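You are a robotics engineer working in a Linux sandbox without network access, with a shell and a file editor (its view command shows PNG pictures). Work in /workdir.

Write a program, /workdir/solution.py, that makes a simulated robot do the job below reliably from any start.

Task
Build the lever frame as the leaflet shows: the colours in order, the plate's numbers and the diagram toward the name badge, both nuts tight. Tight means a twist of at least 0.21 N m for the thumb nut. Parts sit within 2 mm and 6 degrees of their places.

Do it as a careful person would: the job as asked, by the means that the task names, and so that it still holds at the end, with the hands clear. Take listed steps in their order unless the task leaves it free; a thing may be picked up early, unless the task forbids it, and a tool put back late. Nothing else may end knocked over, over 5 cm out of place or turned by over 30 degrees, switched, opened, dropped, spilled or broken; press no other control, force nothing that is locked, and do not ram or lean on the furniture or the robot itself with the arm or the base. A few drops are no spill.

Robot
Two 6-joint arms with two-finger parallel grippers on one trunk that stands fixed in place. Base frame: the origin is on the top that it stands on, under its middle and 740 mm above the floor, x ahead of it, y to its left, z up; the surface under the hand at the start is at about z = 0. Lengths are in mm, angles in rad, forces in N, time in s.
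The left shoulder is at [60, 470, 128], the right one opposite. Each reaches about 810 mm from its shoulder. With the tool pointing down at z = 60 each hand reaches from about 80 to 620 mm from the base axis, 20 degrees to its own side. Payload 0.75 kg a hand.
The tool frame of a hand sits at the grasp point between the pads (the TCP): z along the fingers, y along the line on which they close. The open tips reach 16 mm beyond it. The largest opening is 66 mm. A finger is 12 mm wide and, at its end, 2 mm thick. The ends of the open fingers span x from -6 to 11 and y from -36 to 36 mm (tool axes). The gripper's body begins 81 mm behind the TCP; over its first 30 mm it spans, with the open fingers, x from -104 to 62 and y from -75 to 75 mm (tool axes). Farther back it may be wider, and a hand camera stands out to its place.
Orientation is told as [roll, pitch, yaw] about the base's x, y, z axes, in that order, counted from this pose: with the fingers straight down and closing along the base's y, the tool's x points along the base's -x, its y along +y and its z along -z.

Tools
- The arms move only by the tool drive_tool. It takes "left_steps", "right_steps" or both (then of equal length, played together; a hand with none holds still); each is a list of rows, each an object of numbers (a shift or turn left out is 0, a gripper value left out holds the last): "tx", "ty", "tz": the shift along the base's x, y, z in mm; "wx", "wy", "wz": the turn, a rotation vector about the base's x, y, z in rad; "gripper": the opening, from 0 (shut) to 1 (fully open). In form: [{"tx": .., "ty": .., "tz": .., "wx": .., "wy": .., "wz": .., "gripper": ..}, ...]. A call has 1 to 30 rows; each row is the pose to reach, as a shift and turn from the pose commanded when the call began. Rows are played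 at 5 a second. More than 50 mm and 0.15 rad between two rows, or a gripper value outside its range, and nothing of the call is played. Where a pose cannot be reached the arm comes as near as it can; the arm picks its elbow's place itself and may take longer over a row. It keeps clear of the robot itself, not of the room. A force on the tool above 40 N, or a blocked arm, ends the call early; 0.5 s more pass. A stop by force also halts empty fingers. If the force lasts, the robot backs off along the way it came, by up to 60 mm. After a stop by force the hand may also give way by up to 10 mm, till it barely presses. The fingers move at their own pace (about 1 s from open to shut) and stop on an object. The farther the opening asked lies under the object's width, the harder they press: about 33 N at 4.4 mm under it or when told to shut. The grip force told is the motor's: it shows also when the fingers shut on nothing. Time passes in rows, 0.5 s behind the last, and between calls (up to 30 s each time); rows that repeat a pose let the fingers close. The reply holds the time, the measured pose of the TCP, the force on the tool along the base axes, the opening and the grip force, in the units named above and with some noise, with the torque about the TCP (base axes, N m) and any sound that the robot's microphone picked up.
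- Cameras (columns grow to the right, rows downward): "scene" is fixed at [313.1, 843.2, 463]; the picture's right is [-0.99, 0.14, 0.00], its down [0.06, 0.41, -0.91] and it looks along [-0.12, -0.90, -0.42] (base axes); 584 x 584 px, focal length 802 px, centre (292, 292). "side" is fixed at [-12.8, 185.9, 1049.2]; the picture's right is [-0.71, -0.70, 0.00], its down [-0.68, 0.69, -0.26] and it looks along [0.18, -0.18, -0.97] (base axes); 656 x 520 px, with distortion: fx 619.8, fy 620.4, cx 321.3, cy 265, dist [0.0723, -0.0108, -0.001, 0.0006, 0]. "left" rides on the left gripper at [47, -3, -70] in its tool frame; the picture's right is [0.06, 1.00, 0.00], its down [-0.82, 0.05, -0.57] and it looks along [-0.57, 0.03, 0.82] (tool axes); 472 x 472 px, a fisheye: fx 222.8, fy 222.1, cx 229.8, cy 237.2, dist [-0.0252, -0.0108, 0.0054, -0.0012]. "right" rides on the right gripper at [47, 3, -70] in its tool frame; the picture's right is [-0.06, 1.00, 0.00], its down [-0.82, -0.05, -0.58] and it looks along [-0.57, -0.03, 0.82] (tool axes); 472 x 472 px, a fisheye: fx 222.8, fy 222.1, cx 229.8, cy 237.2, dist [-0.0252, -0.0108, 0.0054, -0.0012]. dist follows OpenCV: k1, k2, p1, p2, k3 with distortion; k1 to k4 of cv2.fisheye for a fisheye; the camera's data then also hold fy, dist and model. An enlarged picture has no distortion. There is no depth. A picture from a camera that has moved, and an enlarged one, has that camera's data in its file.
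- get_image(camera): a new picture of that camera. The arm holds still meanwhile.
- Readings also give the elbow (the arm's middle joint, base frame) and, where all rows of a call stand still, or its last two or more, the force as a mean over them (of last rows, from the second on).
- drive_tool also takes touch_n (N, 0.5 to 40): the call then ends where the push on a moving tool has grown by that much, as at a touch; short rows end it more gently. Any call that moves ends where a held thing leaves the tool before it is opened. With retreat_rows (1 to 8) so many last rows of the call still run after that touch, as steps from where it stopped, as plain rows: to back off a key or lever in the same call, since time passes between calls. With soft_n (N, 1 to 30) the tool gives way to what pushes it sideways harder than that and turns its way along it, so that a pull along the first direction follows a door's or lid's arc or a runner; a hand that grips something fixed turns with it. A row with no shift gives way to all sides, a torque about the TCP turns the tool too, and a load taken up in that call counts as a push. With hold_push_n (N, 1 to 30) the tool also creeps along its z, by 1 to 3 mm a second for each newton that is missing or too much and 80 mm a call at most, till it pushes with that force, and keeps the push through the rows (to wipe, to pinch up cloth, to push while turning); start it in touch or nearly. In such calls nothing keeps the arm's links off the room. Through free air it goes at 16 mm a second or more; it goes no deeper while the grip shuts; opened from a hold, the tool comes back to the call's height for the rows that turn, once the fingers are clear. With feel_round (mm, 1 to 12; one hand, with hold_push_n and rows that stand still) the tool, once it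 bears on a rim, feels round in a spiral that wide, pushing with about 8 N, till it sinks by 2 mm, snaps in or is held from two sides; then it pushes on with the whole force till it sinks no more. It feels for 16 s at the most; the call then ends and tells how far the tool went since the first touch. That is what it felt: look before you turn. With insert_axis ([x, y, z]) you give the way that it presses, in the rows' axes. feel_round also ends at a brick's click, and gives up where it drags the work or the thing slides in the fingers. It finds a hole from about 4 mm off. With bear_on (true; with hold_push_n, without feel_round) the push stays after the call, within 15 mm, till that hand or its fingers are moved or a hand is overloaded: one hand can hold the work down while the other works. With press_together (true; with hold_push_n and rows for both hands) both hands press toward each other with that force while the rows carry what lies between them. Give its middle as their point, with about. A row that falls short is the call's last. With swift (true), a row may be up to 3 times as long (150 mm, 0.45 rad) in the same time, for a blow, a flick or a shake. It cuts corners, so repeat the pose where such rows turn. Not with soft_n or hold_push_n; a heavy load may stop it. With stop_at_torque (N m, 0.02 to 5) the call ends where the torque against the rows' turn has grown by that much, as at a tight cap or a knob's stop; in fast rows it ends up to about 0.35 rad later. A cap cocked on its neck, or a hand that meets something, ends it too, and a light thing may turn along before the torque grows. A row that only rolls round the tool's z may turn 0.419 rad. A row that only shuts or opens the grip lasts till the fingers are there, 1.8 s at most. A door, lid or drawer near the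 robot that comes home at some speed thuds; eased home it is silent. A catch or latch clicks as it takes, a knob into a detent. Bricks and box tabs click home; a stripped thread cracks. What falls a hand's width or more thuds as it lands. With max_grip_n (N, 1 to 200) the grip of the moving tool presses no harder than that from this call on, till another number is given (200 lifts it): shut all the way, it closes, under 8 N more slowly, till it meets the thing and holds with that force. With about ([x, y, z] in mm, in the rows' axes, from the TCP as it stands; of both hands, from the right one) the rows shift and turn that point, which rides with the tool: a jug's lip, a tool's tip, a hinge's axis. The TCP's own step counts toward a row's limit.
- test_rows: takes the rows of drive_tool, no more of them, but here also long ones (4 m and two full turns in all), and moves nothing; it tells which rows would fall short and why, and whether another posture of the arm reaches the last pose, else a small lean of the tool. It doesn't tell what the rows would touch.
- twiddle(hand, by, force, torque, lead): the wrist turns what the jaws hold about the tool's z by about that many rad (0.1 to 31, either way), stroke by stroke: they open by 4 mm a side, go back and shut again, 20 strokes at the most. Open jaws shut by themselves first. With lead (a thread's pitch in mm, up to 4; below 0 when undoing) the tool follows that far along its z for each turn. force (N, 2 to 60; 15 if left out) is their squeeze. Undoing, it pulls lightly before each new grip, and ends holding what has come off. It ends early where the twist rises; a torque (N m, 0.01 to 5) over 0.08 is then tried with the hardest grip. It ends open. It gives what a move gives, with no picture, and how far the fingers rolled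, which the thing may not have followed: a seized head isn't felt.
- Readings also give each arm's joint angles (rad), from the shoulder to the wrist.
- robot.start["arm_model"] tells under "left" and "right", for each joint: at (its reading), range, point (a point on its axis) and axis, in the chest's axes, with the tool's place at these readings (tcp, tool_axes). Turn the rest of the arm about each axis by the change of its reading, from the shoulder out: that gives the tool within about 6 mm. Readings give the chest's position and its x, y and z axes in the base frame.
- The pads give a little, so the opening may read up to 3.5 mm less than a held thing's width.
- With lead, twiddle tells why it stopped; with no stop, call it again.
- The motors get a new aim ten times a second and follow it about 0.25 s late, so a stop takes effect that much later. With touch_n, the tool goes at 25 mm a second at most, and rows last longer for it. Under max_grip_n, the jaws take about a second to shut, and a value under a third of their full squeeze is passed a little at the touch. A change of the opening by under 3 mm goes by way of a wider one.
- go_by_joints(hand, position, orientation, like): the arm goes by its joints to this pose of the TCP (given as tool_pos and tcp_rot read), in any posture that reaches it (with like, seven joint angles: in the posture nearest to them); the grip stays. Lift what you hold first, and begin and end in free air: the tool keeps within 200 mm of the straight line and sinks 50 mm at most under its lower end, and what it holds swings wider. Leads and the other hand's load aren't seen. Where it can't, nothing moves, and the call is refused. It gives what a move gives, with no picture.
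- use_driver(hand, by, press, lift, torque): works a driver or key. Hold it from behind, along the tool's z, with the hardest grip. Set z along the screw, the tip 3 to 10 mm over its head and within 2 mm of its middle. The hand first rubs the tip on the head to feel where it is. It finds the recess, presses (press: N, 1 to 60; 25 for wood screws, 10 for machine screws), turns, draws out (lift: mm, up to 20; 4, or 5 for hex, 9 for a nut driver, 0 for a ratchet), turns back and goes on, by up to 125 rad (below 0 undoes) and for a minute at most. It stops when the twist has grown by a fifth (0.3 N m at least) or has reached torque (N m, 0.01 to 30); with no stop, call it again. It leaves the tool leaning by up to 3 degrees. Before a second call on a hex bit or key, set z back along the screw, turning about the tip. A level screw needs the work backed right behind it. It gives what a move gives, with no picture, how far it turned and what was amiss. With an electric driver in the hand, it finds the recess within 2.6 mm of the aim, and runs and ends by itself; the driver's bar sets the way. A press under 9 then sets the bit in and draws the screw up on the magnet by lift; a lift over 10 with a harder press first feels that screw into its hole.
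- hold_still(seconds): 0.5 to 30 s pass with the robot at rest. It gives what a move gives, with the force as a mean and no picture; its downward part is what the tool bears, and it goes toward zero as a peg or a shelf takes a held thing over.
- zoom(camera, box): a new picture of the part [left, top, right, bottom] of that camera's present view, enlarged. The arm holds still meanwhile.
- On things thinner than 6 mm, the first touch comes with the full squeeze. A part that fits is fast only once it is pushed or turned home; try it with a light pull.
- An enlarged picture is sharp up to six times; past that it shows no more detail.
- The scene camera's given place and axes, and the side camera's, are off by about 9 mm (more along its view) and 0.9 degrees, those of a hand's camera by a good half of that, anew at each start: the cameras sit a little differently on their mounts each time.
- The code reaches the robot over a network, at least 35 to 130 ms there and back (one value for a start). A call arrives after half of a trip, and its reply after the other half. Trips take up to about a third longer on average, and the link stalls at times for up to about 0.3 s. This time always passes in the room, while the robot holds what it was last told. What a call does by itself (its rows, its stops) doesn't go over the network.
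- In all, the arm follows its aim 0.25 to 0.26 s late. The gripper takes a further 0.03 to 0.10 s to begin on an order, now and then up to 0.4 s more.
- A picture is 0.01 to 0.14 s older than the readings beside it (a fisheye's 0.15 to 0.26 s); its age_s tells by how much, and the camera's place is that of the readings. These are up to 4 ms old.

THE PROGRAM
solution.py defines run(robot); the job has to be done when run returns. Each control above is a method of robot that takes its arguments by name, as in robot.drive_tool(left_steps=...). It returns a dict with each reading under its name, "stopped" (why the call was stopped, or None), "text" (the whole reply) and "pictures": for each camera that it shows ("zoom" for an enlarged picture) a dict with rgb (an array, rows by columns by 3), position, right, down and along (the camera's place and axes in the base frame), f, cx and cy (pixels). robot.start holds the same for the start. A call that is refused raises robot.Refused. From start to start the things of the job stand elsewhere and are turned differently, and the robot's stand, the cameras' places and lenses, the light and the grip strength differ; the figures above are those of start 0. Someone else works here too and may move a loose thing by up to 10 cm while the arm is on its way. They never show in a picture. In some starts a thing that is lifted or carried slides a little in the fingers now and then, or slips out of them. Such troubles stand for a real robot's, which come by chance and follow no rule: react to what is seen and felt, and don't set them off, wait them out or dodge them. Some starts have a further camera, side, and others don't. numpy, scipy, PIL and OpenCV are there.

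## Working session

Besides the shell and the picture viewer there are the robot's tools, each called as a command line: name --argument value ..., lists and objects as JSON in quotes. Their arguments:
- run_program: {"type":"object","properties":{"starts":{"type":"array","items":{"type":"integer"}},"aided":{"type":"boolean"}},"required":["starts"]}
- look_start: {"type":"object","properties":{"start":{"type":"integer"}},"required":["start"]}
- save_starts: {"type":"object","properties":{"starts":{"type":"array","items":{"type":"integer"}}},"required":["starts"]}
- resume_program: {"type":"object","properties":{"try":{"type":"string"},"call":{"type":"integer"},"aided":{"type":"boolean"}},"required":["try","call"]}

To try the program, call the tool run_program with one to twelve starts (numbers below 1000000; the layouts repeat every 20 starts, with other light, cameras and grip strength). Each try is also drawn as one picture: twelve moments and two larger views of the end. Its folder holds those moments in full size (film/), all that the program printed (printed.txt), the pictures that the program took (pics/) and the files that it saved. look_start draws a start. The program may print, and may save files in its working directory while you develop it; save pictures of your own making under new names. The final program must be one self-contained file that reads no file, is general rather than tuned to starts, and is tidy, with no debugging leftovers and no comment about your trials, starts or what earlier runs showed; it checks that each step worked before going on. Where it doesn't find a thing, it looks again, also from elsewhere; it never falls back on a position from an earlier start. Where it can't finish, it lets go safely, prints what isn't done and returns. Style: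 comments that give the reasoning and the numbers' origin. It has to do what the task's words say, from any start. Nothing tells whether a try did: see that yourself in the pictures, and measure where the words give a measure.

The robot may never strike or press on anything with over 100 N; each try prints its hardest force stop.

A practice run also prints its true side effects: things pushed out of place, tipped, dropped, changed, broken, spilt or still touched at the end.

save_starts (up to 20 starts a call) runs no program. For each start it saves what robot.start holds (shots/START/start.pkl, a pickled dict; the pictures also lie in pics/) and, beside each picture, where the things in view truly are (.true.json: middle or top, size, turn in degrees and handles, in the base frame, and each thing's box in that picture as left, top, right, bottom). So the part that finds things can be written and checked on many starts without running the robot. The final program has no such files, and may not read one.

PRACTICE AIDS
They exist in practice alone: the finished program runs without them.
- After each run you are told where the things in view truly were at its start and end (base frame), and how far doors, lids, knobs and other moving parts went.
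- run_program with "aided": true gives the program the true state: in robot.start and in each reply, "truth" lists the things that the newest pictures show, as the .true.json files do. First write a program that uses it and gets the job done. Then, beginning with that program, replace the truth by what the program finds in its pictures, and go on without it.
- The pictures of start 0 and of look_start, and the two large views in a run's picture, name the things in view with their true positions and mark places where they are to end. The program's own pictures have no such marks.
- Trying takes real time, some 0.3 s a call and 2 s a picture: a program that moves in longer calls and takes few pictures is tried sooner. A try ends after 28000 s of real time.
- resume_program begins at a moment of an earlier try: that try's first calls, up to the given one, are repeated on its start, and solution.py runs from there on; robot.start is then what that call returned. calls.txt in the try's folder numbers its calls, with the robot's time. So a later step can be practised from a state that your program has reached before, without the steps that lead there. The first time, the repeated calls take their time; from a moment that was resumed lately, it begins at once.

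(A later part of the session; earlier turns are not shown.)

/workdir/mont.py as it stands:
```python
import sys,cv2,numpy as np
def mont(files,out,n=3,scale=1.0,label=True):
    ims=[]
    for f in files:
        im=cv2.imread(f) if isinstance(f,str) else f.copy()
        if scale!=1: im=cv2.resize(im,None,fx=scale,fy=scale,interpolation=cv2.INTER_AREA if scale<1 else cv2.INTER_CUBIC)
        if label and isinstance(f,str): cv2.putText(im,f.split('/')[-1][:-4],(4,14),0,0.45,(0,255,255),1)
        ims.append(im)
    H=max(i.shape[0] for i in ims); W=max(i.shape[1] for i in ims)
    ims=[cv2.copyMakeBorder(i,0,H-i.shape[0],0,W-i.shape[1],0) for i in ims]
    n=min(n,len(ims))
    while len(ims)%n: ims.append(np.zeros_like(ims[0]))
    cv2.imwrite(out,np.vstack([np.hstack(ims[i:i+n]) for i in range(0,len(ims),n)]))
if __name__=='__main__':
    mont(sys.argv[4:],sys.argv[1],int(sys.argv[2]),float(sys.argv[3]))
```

```bash
cd /workdir && ls -la . src runs && cat src/p1_geom.py
```

```text
.:
total 128
drwxr-xr-x  8 agent agent  4096 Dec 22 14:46 .
drwxr-xr-x 22 root  root   4096 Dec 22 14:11 ..
-rw-r--r--  1 agent agent  2601 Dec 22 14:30 base_fit.pkl
-rw-r--r--  1 agent agent  1196 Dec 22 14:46 dev.py
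-rw-r--r--  1 agent agent  3116 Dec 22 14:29 fitbase.py
-rw-r--r--  1 agent agent  1839 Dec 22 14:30 fitbase2.py
-rw-r--r--  1 agent agent  4399 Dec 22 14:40 fitfing.py
-rw-r--r--  1 agent agent  1809 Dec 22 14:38 fitkin.py
-rw-r--r--  1 agent agent  2837 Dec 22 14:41 fitlever.py
-rw-r--r--  1 agent agent  3524 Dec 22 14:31 lib0.py
-rw-r--r--  1 agent agent   819 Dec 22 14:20 mont.py
drwxr-xr-x  2 agent agent  4096 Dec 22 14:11 pics
-rw-r--r--  1 agent agent  1904 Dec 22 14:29 poses_v.pkl
drwxr-xr-x 10 agent agent  4096 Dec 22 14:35 runs
drwxr-xr-x 22 agent agent  4096 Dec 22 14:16 shots
-rw-r--r--  1 agent agent  4528 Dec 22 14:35 solution.py
drwxr-xr-x  2 agent agent  4096 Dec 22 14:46 src
drwxr-xr-x  3 agent agent  4096 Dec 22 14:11 start0
-rw-r--r--  1 agent agent 27988 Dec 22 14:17 starts.txt
-rw-r--r--  1 agent agent  1229 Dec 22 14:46 t1.py
drwxr-xr-x  2 agent agent  4096 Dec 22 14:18 v
-rw-r--r--  1 agent agent  7289 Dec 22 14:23 vis0.py

runs:
total 40
drwxr-xr-x 10 agent agent 4096 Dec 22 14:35 .
drwxr-xr-x  8 agent agent 4096 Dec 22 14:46 ..
drwxr-xr-x  4 agent agent 4096 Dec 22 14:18 002_start13
drwxr-xr-x  4 agent agent 4096 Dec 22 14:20 003_start13
drwxr-xr-x  4 agent agent 4096 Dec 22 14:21 004_start15
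drwxr-xr-x  4 agent agent 4096 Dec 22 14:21 004_start4
drwxr-xr-x  4 agent agent 4096 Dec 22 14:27 005_start13
drwxr-xr-x  4 agent agent 4096 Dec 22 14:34 006_start13
drwxr-xr-x  4 agent agent 4096 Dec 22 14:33 006_start2
drwxr-xr-x  4 agent agent 4096 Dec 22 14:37 007_start13

src:
total 32
drwxr-xr-x 2 agent agent  4096 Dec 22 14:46 .
drwxr-xr-x 8 agent agent  4096 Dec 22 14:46 ..
-rw-r--r-- 1 agent agent 10638 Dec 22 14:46 p1_geom.py
-rw-r--r-- 1 agent agent 11911 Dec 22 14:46 p2_vision.py
import cv2
import numpy as np

# ----------------------------------------------------------------------------------------------
# Poses (4 x 4 matrices, mm)
# ----------------------------------------------------------------------------------------------


def unit(v):
    return v / np.linalg.norm(v, axis=-1, keepdims=True)


def pose(shift=(0, 0, 0), turn=(0, 0, 0)):
    """A turn (rotation vector) followed by a shift."""
    m = np.eye(4)
    m[:3, :3] = cv2.Rodrigues(np.array(turn, float))[0]
    m[:3, 3] = shift
    return m


def standing(x, y, z, yaw=0.0):
    return pose((x, y, z), (0, 0, yaw))


def inverse(m):
    out = np.eye(4)
    out[:3, :3] = m[:3, :3].T
    out[:3, 3] = -m[:3, :3].T @ m[:3, 3]
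    return out


def apply(m, points):
    return np.asarray(points, float) @ m[:3, :3].T + m[:3, 3]


def turn_of(m):
    r = m[:3, :3]
    axis = np.array([r[2, 1] - r[1, 2], r[0, 2] - r[2, 0], r[1, 0] - r[0, 1]]) / 2
    sine, cosine = np.linalg.norm(axis), (np.trace(r) - 1) / 2
    if cosine < -0.99:
        return cv2.Rodrigues(np.ascontiguousarray(r))[0].ravel()
    return axis * np.arctan2(sine, cosine) / sine if sine > 1e-12 else axis


def difference(a, b):
    """The shift and the turn, in outer axes, that lead from pose b to pose a."""
    return np.r_[a[:3, 3] - b[:3, 3], turn_of(a @ inverse(b))]


def moved(m, step):
    """The inverse of difference: pose m shifted, and turned about its own origin."""
    out = pose(turn=step[3:]) @ m
    out[:3, 3] = m[:3, 3] + step[:3]
    return out


def raised(m, height):
    return pose((0, 0, height)) @ m


def yaw_of(m):
    return np.arctan2(m[1, 0], m[0, 0])


def tilt_of(m):
    return np.arccos(np.clip(m[2, 2], -1, 1))


def wrap(angle, period=2 * np.pi):
    return (angle + period / 2) % period - period / 2


def from_axes(x, y, z, origin):
    u, _, v = np.linalg.svd(np.array([x, y, z], float).T)
    m = pose(origin)
    m[:3, :3] = u @ v
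    return m


# ----------------------------------------------------------------------------------------------
# Shapes: the edges that a camera sees of a thing, and the solids that hide what lies behind it
# ----------------------------------------------------------------------------------------------

class Shape:
    def __init__(self, spacing):
        self.spacing = spacing                 # mm between two samples on an edge
        self.points = np.zeros((0, 3))
        self.tangents = np.zeros((0, 3))
        self.tubes = []                        # round bodies, whose outline depends on the view
        self.solids = np.zeros((0, 6, 4))      # six planes each; inside, n . p + d < 0

    def add(self, points, tangents):
        self.points = np.vstack([self.points, points])
        self.tangents = np.vstack([self.tangents, tangents])

    def edge(self, a, b, sparse=1):
        a, b = np.array(a, float), np.array(b, float)
        length = np.linalg.norm(b - a)
        n = max(1, round(length / self.spacing / sparse))
        end = min(0.2, 1.0 / length)           # corners are blurred, so samples keep off them
        t = end + (1 - 2 * end) * (np.arange(n) + 0.5) / n
        self.add(a + t[:, None] * (b - a), np.tile((b - a) / length, (n, 1)))

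    def rectangle(self, x, y, z, sparse=1):
        for i in (0, 1):
            self.edge((x[0], y[i], z), (x[1], y[i], z), sparse)
            self.edge((x[i], y[0], z), (x[i], y[1], z), sparse)

    def posts(self, x, y, z):
        for a in x:
            for b in y:
                self.edge((a, b, z[0]), (a, b, z[1]))

    def solid(self, x, y, z, x_top=None, y_top=None):
        """A box, or a tapering one if its far end spans x_top and y_top."""
        planes = [(0, 0, -1, z[0]), (0, 0, 1, -z[1])]
        for axis, low, high in ((0, x, x_top or x), (1, y, y_top or y)):
            for i, sign in ((0, -1), (1, 1)):
                slope = (high[i] - low[i]) / (z[1] - z[0])
                plane = np.array([0, 0, -slope, slope * z[0] - low[i]])
                plane[axis] = 1
                planes.append(sign * plane / np.hypot(1, slope))
        self.solids = np.concatenate([self.solids, [planes]])

    def box(self, x, y, z, foot=True, sparse=1):
        self.rectangle(x, y, z[1], sparse)
        self.posts(x, y, z)
        if foot:
            self.rectangle(x, y, z[0], sparse)
        self.solid(x, y, z)

    def ring(self, x, y, z, radius):
        n = max(12, round(2 * np.pi * radius / self.spacing))
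        a = np.arange(n) * 2 * np.pi / n
        out = np.c_[np.cos(a), np.sin(a), 0 * a]
        self.add([x, y, z] + radius * out, np.c_[-out[:, 1], out[:, 0], 0 * a])

    def round_solid(self, x, y, z, radius):
        """Squares with their corners on the circle stand in for a cylinder."""
        for a in np.arange(4) * np.pi / 8:
            square = Shape(1)
            side = (-0.707 * radius, 0.707 * radius)
            square.solid(side, side, z)
            self.solids = np.concatenate([self.solids, square.solids_at(standing(x, y, 0, a))])

    def tube(self, x, y, z, radius):
        self.tubes.append((x, y, z, radius))

    def solids_at(self, place):
        return self.solids @ inverse(place)

    def samples(self, eye):
        """Points on the edges and the edges' directions, for an eye at this place."""
        points, tangents = [self.points], [self.tangents]
        for x, y, z, radius in self.tubes:
            away = max(np.hypot(eye[0] - x, eye[1] - y), 1e-6)
            if away < 1.3 * radius:
                away = np.nan                  # seen end-on, a tube has no sides
            n = max(2, round((z[1] - z[0]) / self.spacing))
            heights = z[0] + (z[1] - z[0]) * (np.arange(n) + 0.5) / n
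            for sign in (-1, 1):
                a = np.arctan2(eye[1] - y, eye[0] - x) + sign * np.arccos(radius / away)
                spot = np.tile([x + radius * np.cos(a), y + radius * np.sin(a)], (n, 1))
                points.append(np.c_[spot, heights])
                tangents.append(np.tile([0.0, 0.0, 1.0], (n, 1)))
        return np.vstack(points), np.vstack(tangents)


def hidden(eye, points, solids):
    """Which points lie behind a solid. Solids shrink by 0.15 mm so as not to hide their own edges."""
    if not len(solids):
        return np.zeros(len(points), bool)
    start = (solids[..., :3] @ eye + solids[..., 3] + 0.15)[..., None]
    rate = solids[..., :3] @ (points - eye).T
    t = -start / np.where(np.abs(rate) < 1e-9, 1e-9, rate)
    enters = np.where(rate < 0, t, 0).max(1)
    leaves = np.where(rate >= 0, t, 1).min(1)
    return (enters < leaves).any(0)


def span(half, middle=0.0):
    return (middle - half, middle + half)


# The kit, measured in enlarged pictures. Every part has its origin under its middle, x along the
# row of levers (from number 1 to number 6), y away from the name badge and z up.
SLAB_TOP, GRID_TOP, GROOVE_TOP, STUD_TOP = 18.0, 30.0, 32.0, 72.0
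ROW_Y, GROOVE_Y, STUD_X = -18.0, 44.0, 122.0
SOCKET_X = [30.0 * (i - 2.5) for i in range(6)]
BLOCK_TOP, STEM_TOP, LEVER_TOP = 34.0, 92.0, 121.0
PILLAR_TOP, PLATE_TOP, NUT_TOP, DIAGRAM_TOP = 34.0, 4.0, 14.0, 108.0
BOARD_TOP, PLATE_REST = 6.0, 18.0


def base_shape():
    s = Shape(5)
    # The slab's edges are rounded, which takes 0.6 mm off its outline.
    s.box(span(144.3), span(59.4), (0, SLAB_TOP - 0.6), foot=False, sparse=2)
    x, y, inner, z = span(94), span(28, ROW_Y), span(22.3, ROW_Y), (SLAB_TOP - 1, GRID_TOP)
    s.rectangle(x, y, GRID_TOP)
    s.rectangle(x, y, SLAB_TOP, sparse=2)
    s.solid(x, (y[0], inner[0]), z)
    s.solid(x, (inner[1], y[1]), z)
    bars = [x[0]]
    for middle in SOCKET_X:
        s.rectangle(span(9.33, middle), inner, GRID_TOP)
        bars += span(9.33, middle)
    for bar in zip(bars[::2], bars[1::2] + [x[1]]):
        s.solid(bar, y, z)
    x, y, z = span(87.9), span(12, GROOVE_Y), (SLAB_TOP - 1, GROOVE_TOP)
    inner_x, inner_y = span(80.4), span(6.4, GROOVE_Y)
    s.rectangle(x, y, GROOVE_TOP, sparse=1.5)
    s.rectangle(inner_x, inner_y, GROOVE_TOP)
    s.solid(x, (y[0], inner_y[0]), z)
    s.solid(x, (inner_y[1], y[1]), z)
    s.solid((x[0], inner_x[0]), y, z)
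    s.solid((inner_x[1], x[1]), y, z)
    for x in (-STUD_X, STUD_X):
        s.tube(x, ROW_Y, (SLAB_TOP + 6, STUD_TOP - 2), 3.95)
        s.round_solid(x, ROW_Y, (SLAB_TOP, STUD_TOP), 3.95)
    return s


def lever_shape():
    s = Shape(2.5)
    s.box(span(8.8), span(21.8), (0, BLOCK_TOP - 0.2))
    low, high, z = (-7.3, 4.7), (-4.8, 4.2), (BLOCK_TOP, STEM_TOP)
    for x in span(2.95):
        for i in (0, 1):
            s.edge((x, low[i], z[0]), (x, high[i], z[1]), sparse=2)
    s.solid(span(2.95), low, z, y_top=high)
    s.tube(0, 0, (STEM_TOP + 6, LEVER_TOP - 6), 3.2)
    s.solid(span(2.3), (-2.3, 10), (STEM_TOP, LEVER_TOP - 5))
    return s


def pillar_shape():
    s = Shape(1.5)
    s.ring(0, 0, PILLAR_TOP - 0.2, 8.85)
    s.ring(0, 0, PILLAR_TOP, 4.6)
    s.ring(0, 0, 0.2, 8.85)
    s.tube(0, 0, (2, PILLAR_TOP - 2), 9.0)
    s.round_solid(0, 0, (0, PILLAR_TOP - 0.2), 8.85)
    return s


def plate_shape():
    s = Shape(4)
    s.box(span(135.9), span(24.9), (0, PLATE_TOP), sparse=2)
    for x in SOCKET_X:
        s.rectangle(span(5.2, x), span(12.1), PLATE_TOP)
    for x in (-STUD_X, STUD_X):
        s.ring(x, 0, PLATE_TOP, 4.7)
    s.rectangle(span(95), (-24, -14.2), PLATE_TOP + 0.5, sparse=2)      # the strip of numbers
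    return s


def nut_shape():
    s = Shape(2)
    s.ring(0, 0, NUT_TOP, 14.7)                # twelve flats, 29 mm across; 30 over the corners
    s.ring(0, 0, NUT_TOP, 4.5)
    s.ring(0, 0, 4, 14.7)
    s.round_solid(0, 0, (4, NUT_TOP), 14.7)
    return s


def diagram_shape():
    s = Shape(5)
    s.box(span(80), span(6), (0, DIAGRAM_TOP))
    return s


def fingers_shape(gap):
    """In tool axes. The tips are 10 mm wide, lie 0.4 to 10.6 mm toward the camera and meet first."""
    s = Shape(1.2)
    for sign in (-1, 1):
        def y(out):
            return sign * (gap / 2 + out)
        s.edge((10.6, y(0), 16), (0.4, y(0), 16))
        s.edge((10.6, y(1.2), 16), (17.3, y(11.5), -14), sparse=1.3)
        s.edge((0.4, y(0), 16), (-13.9, y(3.9), -24), sparse=1.8)
        # The solids are a little larger than the fingers, whose blurred rim misleads as well.
        s.solid((-20, 23), sorted((y(4), y(22))), (-34, 17), (-0.2, 11.2), sorted((y(-0.6), y(1.8))))
        s.solid((-30, 29), sorted((y(4), y(34))), (-90, -30))
    s.solid((-40, 30), span(80), (-120, -80))
    return s


BASE, LEVER, PILLAR = base_shape(), lever_shape(), pillar_shape()
PLATE, NUT, DIAGRAM = plate_shape(), nut_shape(), diagram_shape()
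NOTHING = np.zeros((0, 6, 4))
```

```bash
cd /workdir && cat src/p2_vision.py && cat dev.py && cat t1.py && cat lib0.py
```

```text
# ----------------------------------------------------------------------------------------------
# Seeing: a shape is laid over a picture and moved till its edges lie on the picture's edges
# ----------------------------------------------------------------------------------------------

DIRECTIONS = 8          # edges are sorted by their direction, in steps of 22.5 degrees
FAINTEST_EDGE = 5.0     # grey levels per pixel; the cameras' grain stays under it once smoothed


def lens_pixels(lens, points):
    """Array coordinates of points given in camera axes."""
    centre = np.array([lens["cx"], lens["cy"]]) - PIXEL_MIDDLE
    if lens.get("model") != "fisheye":
        return points[..., :2] / np.maximum(points[..., 2:], 1e-3) * lens["f"] + centre
    out = np.linalg.norm(points[..., :2], axis=-1, keepdims=True)
    angle = np.arctan2(out, points[..., 2:])
    bent = angle * (1 + sum(k * angle ** (2 * i + 2) for i, k in enumerate(lens["dist"])))
    return points[..., :2] * bent / np.maximum(out, 1e-9) * [lens["f"], lens["fy"]] + centre


PIXEL_MIDDLE = 0.0


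class View:
    """One picture, the camera's pose, and the solids (the fingers) that are in its way."""

    def __init__(self, picture, camera, blockers=NOTHING):
        self.lens, self.camera, self.blockers = picture, camera, blockers
        self.image = cv2.GaussianBlur(picture["rgb"].astype(np.float32), (0, 0), 0.7)
        self.size = np.array(self.image.shape[1::-1])
        self.distances = None

    def pixels(self, points):
        return lens_pixels(self.lens, apply(inverse(self.camera), points))

    def shows(self, points, pixels):
        inside = ((pixels > 4) & (pixels < self.size - 5)).all(-1)
        if self.lens.get("model") == "fisheye":
            inside &= np.linalg.norm(pixels - self.size / 2, axis=-1) < self.size[0] / 2 - 10
        return inside & ((points - self.camera[:3, 3]) @ self.camera[:3, 2] > 5)

    def colours(self, pixels):
        where = pixels.astype(np.float32).reshape(-1, *pixels.shape[-2:])
        found = cv2.remap(self.image, where, None, cv2.INTER_CUBIC, borderMode=cv2.BORDER_REPLICATE)
        return found.reshape(*pixels.shape[:-1], 3)

    def edge_distance(self, pixels, normals):
        """How far each pixel lies from the nearest edge that runs the same way."""
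        if self.distances is None:
            gx = cv2.Sobel(self.image, cv2.CV_32F, 1, 0)
            gy = cv2.Sobel(self.image, cv2.CV_32F, 0, 1)
            channel = (gx ** 2 + gy ** 2).argmax(2)[..., None]
            gx, gy = (np.take_along_axis(g, channel, 2)[..., 0] for g in (gx, gy))
            edges = cv2.Canny(gx.astype(np.int16), gy.astype(np.int16), 5 * FAINTEST_EDGE,
                              8 * FAINTEST_EDGE, L2gradient=True) > 0
            angle, step = np.arctan2(gy, gx), np.pi / DIRECTIONS
            self.distances = np.array([cv2.distanceTransform(
                np.uint8(~(edges & (np.abs(wrap(angle - i * step, np.pi)) < 0.9 * step))),
                cv2.DIST_L2, 3) for i in range(DIRECTIONS)])
        sort = np.round(np.arctan2(normals[:, 1], normals[:, 0]) / np.pi * DIRECTIONS).astype(int)
        at = np.clip(pixels + 0.5, 0, self.size - 1).astype(int)
        return self.distances[sort % DIRECTIONS, at[..., 1], at[..., 0]]

    def edge_offsets(self, pixels, normals, reach):
        """For each pixel, the signed way along its normal to the likeliest edge (NaN: none)."""
        way = np.arange(-reach - 1, reach + 1.01, 0.5)
        line = pixels[:, None] + way[:, None] * normals[:, None]
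        side = 1.5 * normals[:, None, ::-1] * [1, -1]
        profile = (self.colours(line - side) + self.colours(line) + self.colours(line + side)) / 3
        slope = np.linalg.norm(profile[:, 2:] - profile[:, :-2], axis=2)
        before, here, after, way = slope[:, :-2], slope[:, 1:-1], slope[:, 2:], way[2:-2]
        peak = (here >= before) & (here > after) & (here > FAINTEST_EDGE)
        worth = np.where(peak, np.sqrt(here) * np.exp(-(way / reach) ** 2), 0)
        best = np.arange(len(pixels)), worth.argmax(1)
        bend = np.minimum(before[best] - 2 * here[best] + after[best], -1e-6)
        offsets = way[best[1]] + 0.25 * (before[best] - after[best]) / bend
        return np.where(worth[best] > 0, offsets, np.nan)


class Outline:
    """The visible edge samples of a shape in one view, and how they move with the shape."""

    def __init__(self, view, shape, place, blockers, pivot=(0, 0, 0), chosen=None):
        points, tangents = shape.samples(apply(inverse(place), view.camera[:3, 3]))
        if chosen is None:
            chosen = np.flatnonzero(np.isfinite(points[:, 0]))
            world = apply(place, points[chosen])
            shown = view.shows(world, view.pixels(world))
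            solids = np.concatenate([shape.solids_at(place), blockers, view.blockers])
            chosen = chosen[shown][~hidden(view.camera[:3, 3], world[shown], solids)]
        self.chosen = chosen = chosen[np.isfinite(points[chosen, 0])]
        points, tangents = points[chosen], tangents[chosen]
        nudged = points + 0.1 * np.vstack([np.zeros(3), np.eye(3)])[:, None]
        pixels = view.pixels(apply(place, nudged))
        self.pixels = pixels[0]
        shift = np.moveaxis(pixels[1:] - pixels[0], 0, 2) / 0.1        # pixels per mm, n x 2 x 3
        self.motion = np.concatenate([shift, np.cross((points - pivot)[:, None], shift)], 2)
        along = np.einsum("nij,nj->ni", shift, tangents)
        length = np.maximum(np.linalg.norm(along, axis=1), 1e-9)
        self.normals = along[:, ::-1] * [1, -1] / length[:, None]
        # An edge seen end-on piles its samples on a few pixels; they count for that much less.
        self.weights = np.minimum(length / np.linalg.norm(shift, axis=(1, 2)) * 1.41, 1) ** 2

    def misfit(self, view, steps, cap, most=120):
        """Mean distance from the picture's edges (0 to 1) after each of these steps."""
        some = slice(None, None, len(self.pixels) // most + 1)
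        pixels = self.pixels[some] + np.einsum("nij,kj->kni", self.motion[some], steps, optimize=True)
        far = np.minimum(view.edge_distance(pixels, self.normals[some]), cap) / cap
        return far @ self.weights[some] / self.weights[some].sum()


class Fit:
    def __init__(self, place, support=0.0, count=0.0, information=None):
        self.pose = place
        self.support = support          # share of the visible outline that lies on edges
        self.count = count              # samples that do
        self.information = information  # inverse covariance of shift and turn, in the part's axes


def stepped(place, step, pivot):
    """place, shifted along its own axes and turned about its own point pivot."""
    return place @ pose(np.add(pivot, step[:3]), step[3:]) @ pose(np.negative(pivot))


def refine(views, shape, guess, spread, blockers, pivot, step, reaches):
    """Gauss-Newton on the edges' offsets, looking less and less far for each sample's edge."""
    chosen = [None] * len(views)
    for k, reach in enumerate(reaches):
        place = stepped(guess, step, pivot)
        outlines = [Outline(view, shape, place, blockers, pivot, None if k % 3 == 0 else seen)
                    for view, seen in zip(views, chosen)]
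        chosen = [outline.chosen for outline in outlines]
        used = [(v, o) for v, o in zip(views, outlines) if len(o.pixels)]
        if sum(o.weights.sum() for o in outlines) < 8:
            return Fit(guess), step
        offsets = np.concatenate([v.edge_offsets(o.pixels, o.normals, reach) for v, o in used])
        rates = np.vstack([np.einsum("ni,nij->nj", o.normals, o.motion) for _, o in used])
        shares = np.concatenate([o.weights for _, o in used])
        found = np.isfinite(offsets)
        offsets = np.where(found, offsets, 0)
        # Neighbouring samples err alike, so all of them together count as 40, each good to 0.4 px.
        trust = min(1, 40 / shares.sum()) / max(0.4, reach / 5) ** 2
        change = np.zeros(6)
        for _ in range(4):
            left = offsets - rates @ change
            weights = trust * shares * found / (1 + (left / (0.25 * reach)) ** 2)
            information = rates.T * weights @ rates
            change = np.linalg.solve(information + np.diag(spread ** -2),
                                     rates.T @ (weights * offsets) - step / spread ** 2)
        step = step + change
    count = shares @ (found * np.exp(-((offsets - rates @ change) / 1.2) ** 2))
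    return Fit(stepped(guess, step, pivot), count / shares.sum(), count, information), step


def fit(views, shape, guess, spread, blockers=NOTHING, pivot=(0, 0, 0), starts=4):
    """The shape's pose near guess. spread: how far off guess may be (mm and rad, its own axes)."""
    spread = np.array(spread, float)
    outlines = [(v, Outline(v, shape, guess, blockers, pivot)) for v in views]
    outlines = [(v, o) for v, o in outlines if o.weights.sum() >= 4]
    if not outlines:
        return Fit(guess)
    motion = np.concatenate([o.motion for _, o in outlines])
    apart = np.einsum("nij,nik->jk", motion, motion) / len(motion)    # mean square pixels a step

    def misfit(steps, cap):
        unlikely = 0.004 * ((steps / spread) ** 2).sum(1)
        return np.mean([o.misfit(v, steps, cap) for v, o in outlines], 0) + unlikely

    # Parallel edges make for many false fits: try poses at random, and follow the best few.
    chance = np.random.default_rng(0)
    steps = np.vstack([np.zeros(6), chance.normal(size=(1500, 6)) * spread * 1.2])
    cap = np.clip(np.sqrt(np.diag(apart) @ spread ** 2) / 2, 3, 8)
    for scale in (0.35, 0.15):
        best = steps[np.argsort(misfit(steps, cap))[:30]]
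        steps = np.vstack([best, np.repeat(best, 25, 0) + chance.normal(size=(750, 6)) * spread * scale])
        cap = max(3, cap * 0.7)
    steps, fits = steps[np.argsort(misfit(steps, cap))[:300]], []
    while len(steps) and len(fits) < starts:
        found, step = refine(views, shape, guess, spread, blockers, pivot, steps[0],
                             (5, 4, 3, 2.5, 2, 2))
        fits.append((found.support - 0.002 * ((step / spread) ** 2).sum(), found))
        for tried in (steps[0], step):
            steps = steps[np.einsum("kj,jl,kl->k", steps - tried, apart, steps - tried) > 2.0 ** 2]
    return max(fits, key=lambda pair: pair[0])[1]


def search(view, shape, rests, middle, half, yaws, blockers=NOTHING, most=8):
    """Likely poses of the shape anywhere in a rectangle of the table, best first.

    rests: its poses on the spot (how it lies, how high) before it is turned by one of yaws."""
    tile = 50.0                                # over this width a shape's look hardly changes
    scale = np.linalg.norm(view.camera[:3, 3] - [*middle, 0]) / view.lens["f"]      # mm a pixel
    line = np.arange(-tile / 2, tile / 2, max(2.0 * scale, 1.2))
    grid = np.array([(x, y, 0) for x in line for y in line])
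    counts = np.ceil(np.array(half) * 2 / tile).astype(int)
    spots = [middle + (np.array(index) - (counts - 1) / 2) * tile for index in np.ndindex(*counts)]
    found = []
    for spot in spots:
        for yaw in yaws:
            for rest in rests:
                place = standing(*spot, 0, yaw) @ rest
                outline = Outline(view, shape, place, blockers)
                if outline.weights.sum() < 0.15 * len(shape.points):
                    continue
                misfit = outline.misfit(view, np.c_[grid @ place[:3, :3], 0 * grid], 4, most=90)
                found.append((misfit.min(), pose(grid[misfit.argmin()]) @ place))
    poses = []
    for _, place in sorted(found, key=lambda pair: pair[0]):
        gaps = [difference(place, other) for other in poses]
        if all(np.linalg.norm(d[:3]) > 8 or np.linalg.norm(d[3:]) > 0.3 for d in gaps):
            poses.append(place)
            if len(poses) == most:
                break
    return poses

import sys,pickle,json,time
import numpy as np, cv2
for f in ('p1_geom','p2_vision'): exec(open(f'/workdir/src/{f}.py').read())
from mont import mont
np.set_printoptions(precision=2,suppress=True,linewidth=170)
def camof(c): return from_axes(c['right'],c['down'],c['along'],c['position'])
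def overlay(view,items,scale=1,im=None,crop=None):
    if im is None: im=cv2.resize(view.lens['rgb'][:,:,::-1],None,fx=scale,fy=scale,interpolation=cv2.INTER_CUBIC)
    for shape,place,bl in items:
        o=Outline(view,shape,place,bl)
        if not len(o.pixels): continue
        d=view.edge_offsets(o.pixels,o.normals,2)
        for u,n,e,w in zip(o.pixels,o.normals,d,o.weights):
            if w<0.05: continue
            p=(u+0.5)*scale-0.5; t=np.array([-n[1],n[0]])*1.2*scale**.5
            cv2.line(im,tuple(np.round((p-t)*16).astype(int)),tuple(np.round((p+t)*16).astype(int)),(0,255,0) if abs(e)<0.7 else (0,0,255),1,cv2.LINE_AA,4)
    return im
def truth(s):
    import os; th={}
    for c in ['scene','side','left','right']:
        p=f'/workdir/shots/{s}/pics/000_{c}.true.json'
        if os.path.exists(p):
            for t in json.load(open(p))['things']: th[t['name']]=t
    return th
from dev import *
ims=[]
for s in range(20):
    st=pickle.load(open(f'shots/{s}/start.pkl','rb')); tb=truth(s)['lever frame base']
    for h in('left','right'):
        c=st['pictures'][h]; t0=time.time()
        X=from_axes([.06,1,0] if h=='left' else [-.06,1,0],[-.82,.05 if h=='left' else -.05,-.57],[-.57,.03 if h=='left' else -.03,.82],[48.5,-3 if h=='left' else 3,-69.5])
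        v=View(c,X); F=fingers_shape(66); F.solids=NOTHING
        f=fit([v],F,np.eye(4),[5,4,7,.008,.008,.008],pivot=X[:3,3]); t1=time.time()
        M=inverse(f.pose)@X; tool=camof(c)@inverse(X)
        v=View(c,tool@M,fingers_shape(66).solids_at(tool))
        cand=search(v,BASE,[standing(0,0,z) for z in(-12,12)],np.array([280,40]),(75,100),np.radians(np.arange(-120,-59,5)),most=6); t2=time.time()
        fs=[fit([v],BASE,p,[6,6,12,.06,.06,.03],starts=2) for p in cand]; b=max(fs,key=lambda f:f.count); t3=time.time()
        print(s,h,'fing',round(f.support,2),M[:3,3],'base',[int(f.count) for f in fs],round(b.support,2),b.pose[:3,3]-[*tb['centre'][:2],0],np.degrees([tilt_of(b.pose),yaw_of(b.pose)-np.radians(tb['yaw'])]),np.array([t1-t0,t2-t1,t3-t2]))
        ims.append(overlay(v,[(BASE,b.pose,NOTHING)])[:220])
mont(ims,'v/a.png',5,0.8)
import numpy as np, cv2, pickle
from scipy.spatial.transform import Rotation as Rot
R0=np.diag([-1.,1,-1])
def rpyR(rpy): return Rot.from_euler('xyz',rpy).as_matrix()@R0
class Bot:
    def __init__(s,robot):
        s.r=robot; s.last=robot.start; s.log=[]
        s.cmd={h:s.pose(h) for h in('left','right')}
    def pose(s,h): return np.array(s.last[h+'_tool_pos'],float), rpyR(s.last[h+'_tcp_rot'])
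    def rows(s,h,p,R,n=None,grip=None,hold=0,step=35):
        p0,Ra=s.cmd[h]; d=np.array(p,float)-p0; w=Rot.from_matrix(R@Ra.T).as_rotvec()
        n=n or max(1,int(np.ceil(max(np.linalg.norm(d)/step,np.linalg.norm(w)/0.12))))
        rows=[]
        for i in list(range(1,n+1))+[n]*hold:
            a=i/n; row=dict(zip(('tx','ty','tz','wx','wy','wz'),map(float,np.r_[d*a,w*a])))
            if grip is not None: row['gripper']=grip
            rows.append(row)
        s.cmd[h]=(np.array(p,float),R)
        return rows
    def go(s,h,p,rpy=(0,0,0),grip=None,hold=0,n=None,**k):
        R=rpyR(rpy)
        s.last=s.r.drive_tool(**{h+'_steps':s.rows(h,p,R,n,grip,hold)},**k)
        q,Q=s.pose(h)
        print(h,'t',s.last['time'],'cmd',np.round(p,1),np.round(rpy,3),'err',np.round(q-p,1),np.round(np.degrees(Rot.from_matrix(Q@R.T).as_rotvec()),2),'F',s.last[h+'_ft_force'],'gap',s.last[h+'_finger_gap'],s.last['stopped'] or '')
        return s.last
    def pic(s,h,name,box=None):
        r=s.r.zoom(camera=h,box=box) if box else s.r.get_image(camera=h)
        p=r['pictures']['zoom' if box else h]
        p=dict(p); p['name']=name; p['read']={k:v for k,v in s.last.items() if k not in('pictures','text','arm_model')}; p['cam']=h; p['box']=box; p['cmd']=dict(s.cmd); p['truth']=r.get('truth')
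        s.log.append(p); cv2.imwrite(name+'.png',p['rgb'][:,:,::-1])
        return p
    def dump(s): pickle.dump(s.log,open('log.pkl','wb'))
def project(c,P):
    P=np.atleast_2d(P).astype(float); X=(P-c['position'])@np.array([c['right'],c['down'],c['along']]).T
    if c.get('model')=='fisheye':
        r=np.hypot(X[:,0],X[:,1]); th=np.arctan2(r,X[:,2]); k=c['dist']
        s=th*(1+k[0]*th**2+k[1]*th**4+k[2]*th**6+k[3]*th**8)/np.maximum(r,1e-9)
        return np.c_[c['f']*X[:,0]*s+c['cx'],c['fy']*X[:,1]*s+c['cy']]
    x=X[:,:2]/X[:,2:]
    if c.get('model')=='radial':
        r2=(x**2).sum(1,keepdims=True); x=x*(1+c['dist'][0]*r2+c['dist'][1]*r2**2)
    return x*c['f']+[c['cx'],c['cy']]
def boxof(c,P,rad):
    P=np.array(P,float); u=project(c,P)[0]; k=c['f']*rad/np.linalg.norm(P-c['position'])
    H,W=c['rgb'].shape[:2]
    return [int(max(0,u[0]-k)),int(max(0,u[1]-k)),int(min(W,u[0]+k)),int(min(H,u[1]+k))]
JI=[0,1,3,4,5,6]
class Kin:
    def __init__(s,start,h):
        m=start['arm_model'][h]; s.q0=np.array(m['at'])[JI]; s.pt=np.array(m['point'])[JI]+start['chest position']; s.ax=np.array(m['axis'])[JI]; s.ax/=np.linalg.norm(s.ax,axis=1,keepdims=True)
        s.p=np.array(m['tcp'])+start['chest position']; U,_,V=np.linalg.svd(np.array(m['tool_axes']).T); s.R=U@V
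    def fk(s,q):
        R=np.eye(3); t=np.zeros(3); A=[]; P=[]
        for i in range(6):
            A.append(R@s.ax[i]); P.append(R@s.pt[i]+t)
            r=Rot.from_rotvec(s.ax[i]*(q[i]-s.q0[i])).as_matrix(); t=t+R@(s.pt[i]-r@s.pt[i]); R=R@r
        p=R@s.p+t; A=np.array(A)
        return p,R@s.R,np.vstack([np.cross(A,p-np.array(P)).T,A.T])
    def ik(s,p,R,q):
        q=np.array(q,float)
        for _ in range(8):
            a,B,J=s.fk(q); q+=np.linalg.solve(J,np.r_[p-a,Rot.from_matrix(R@B.T).as_rotvec()])
        return q
```

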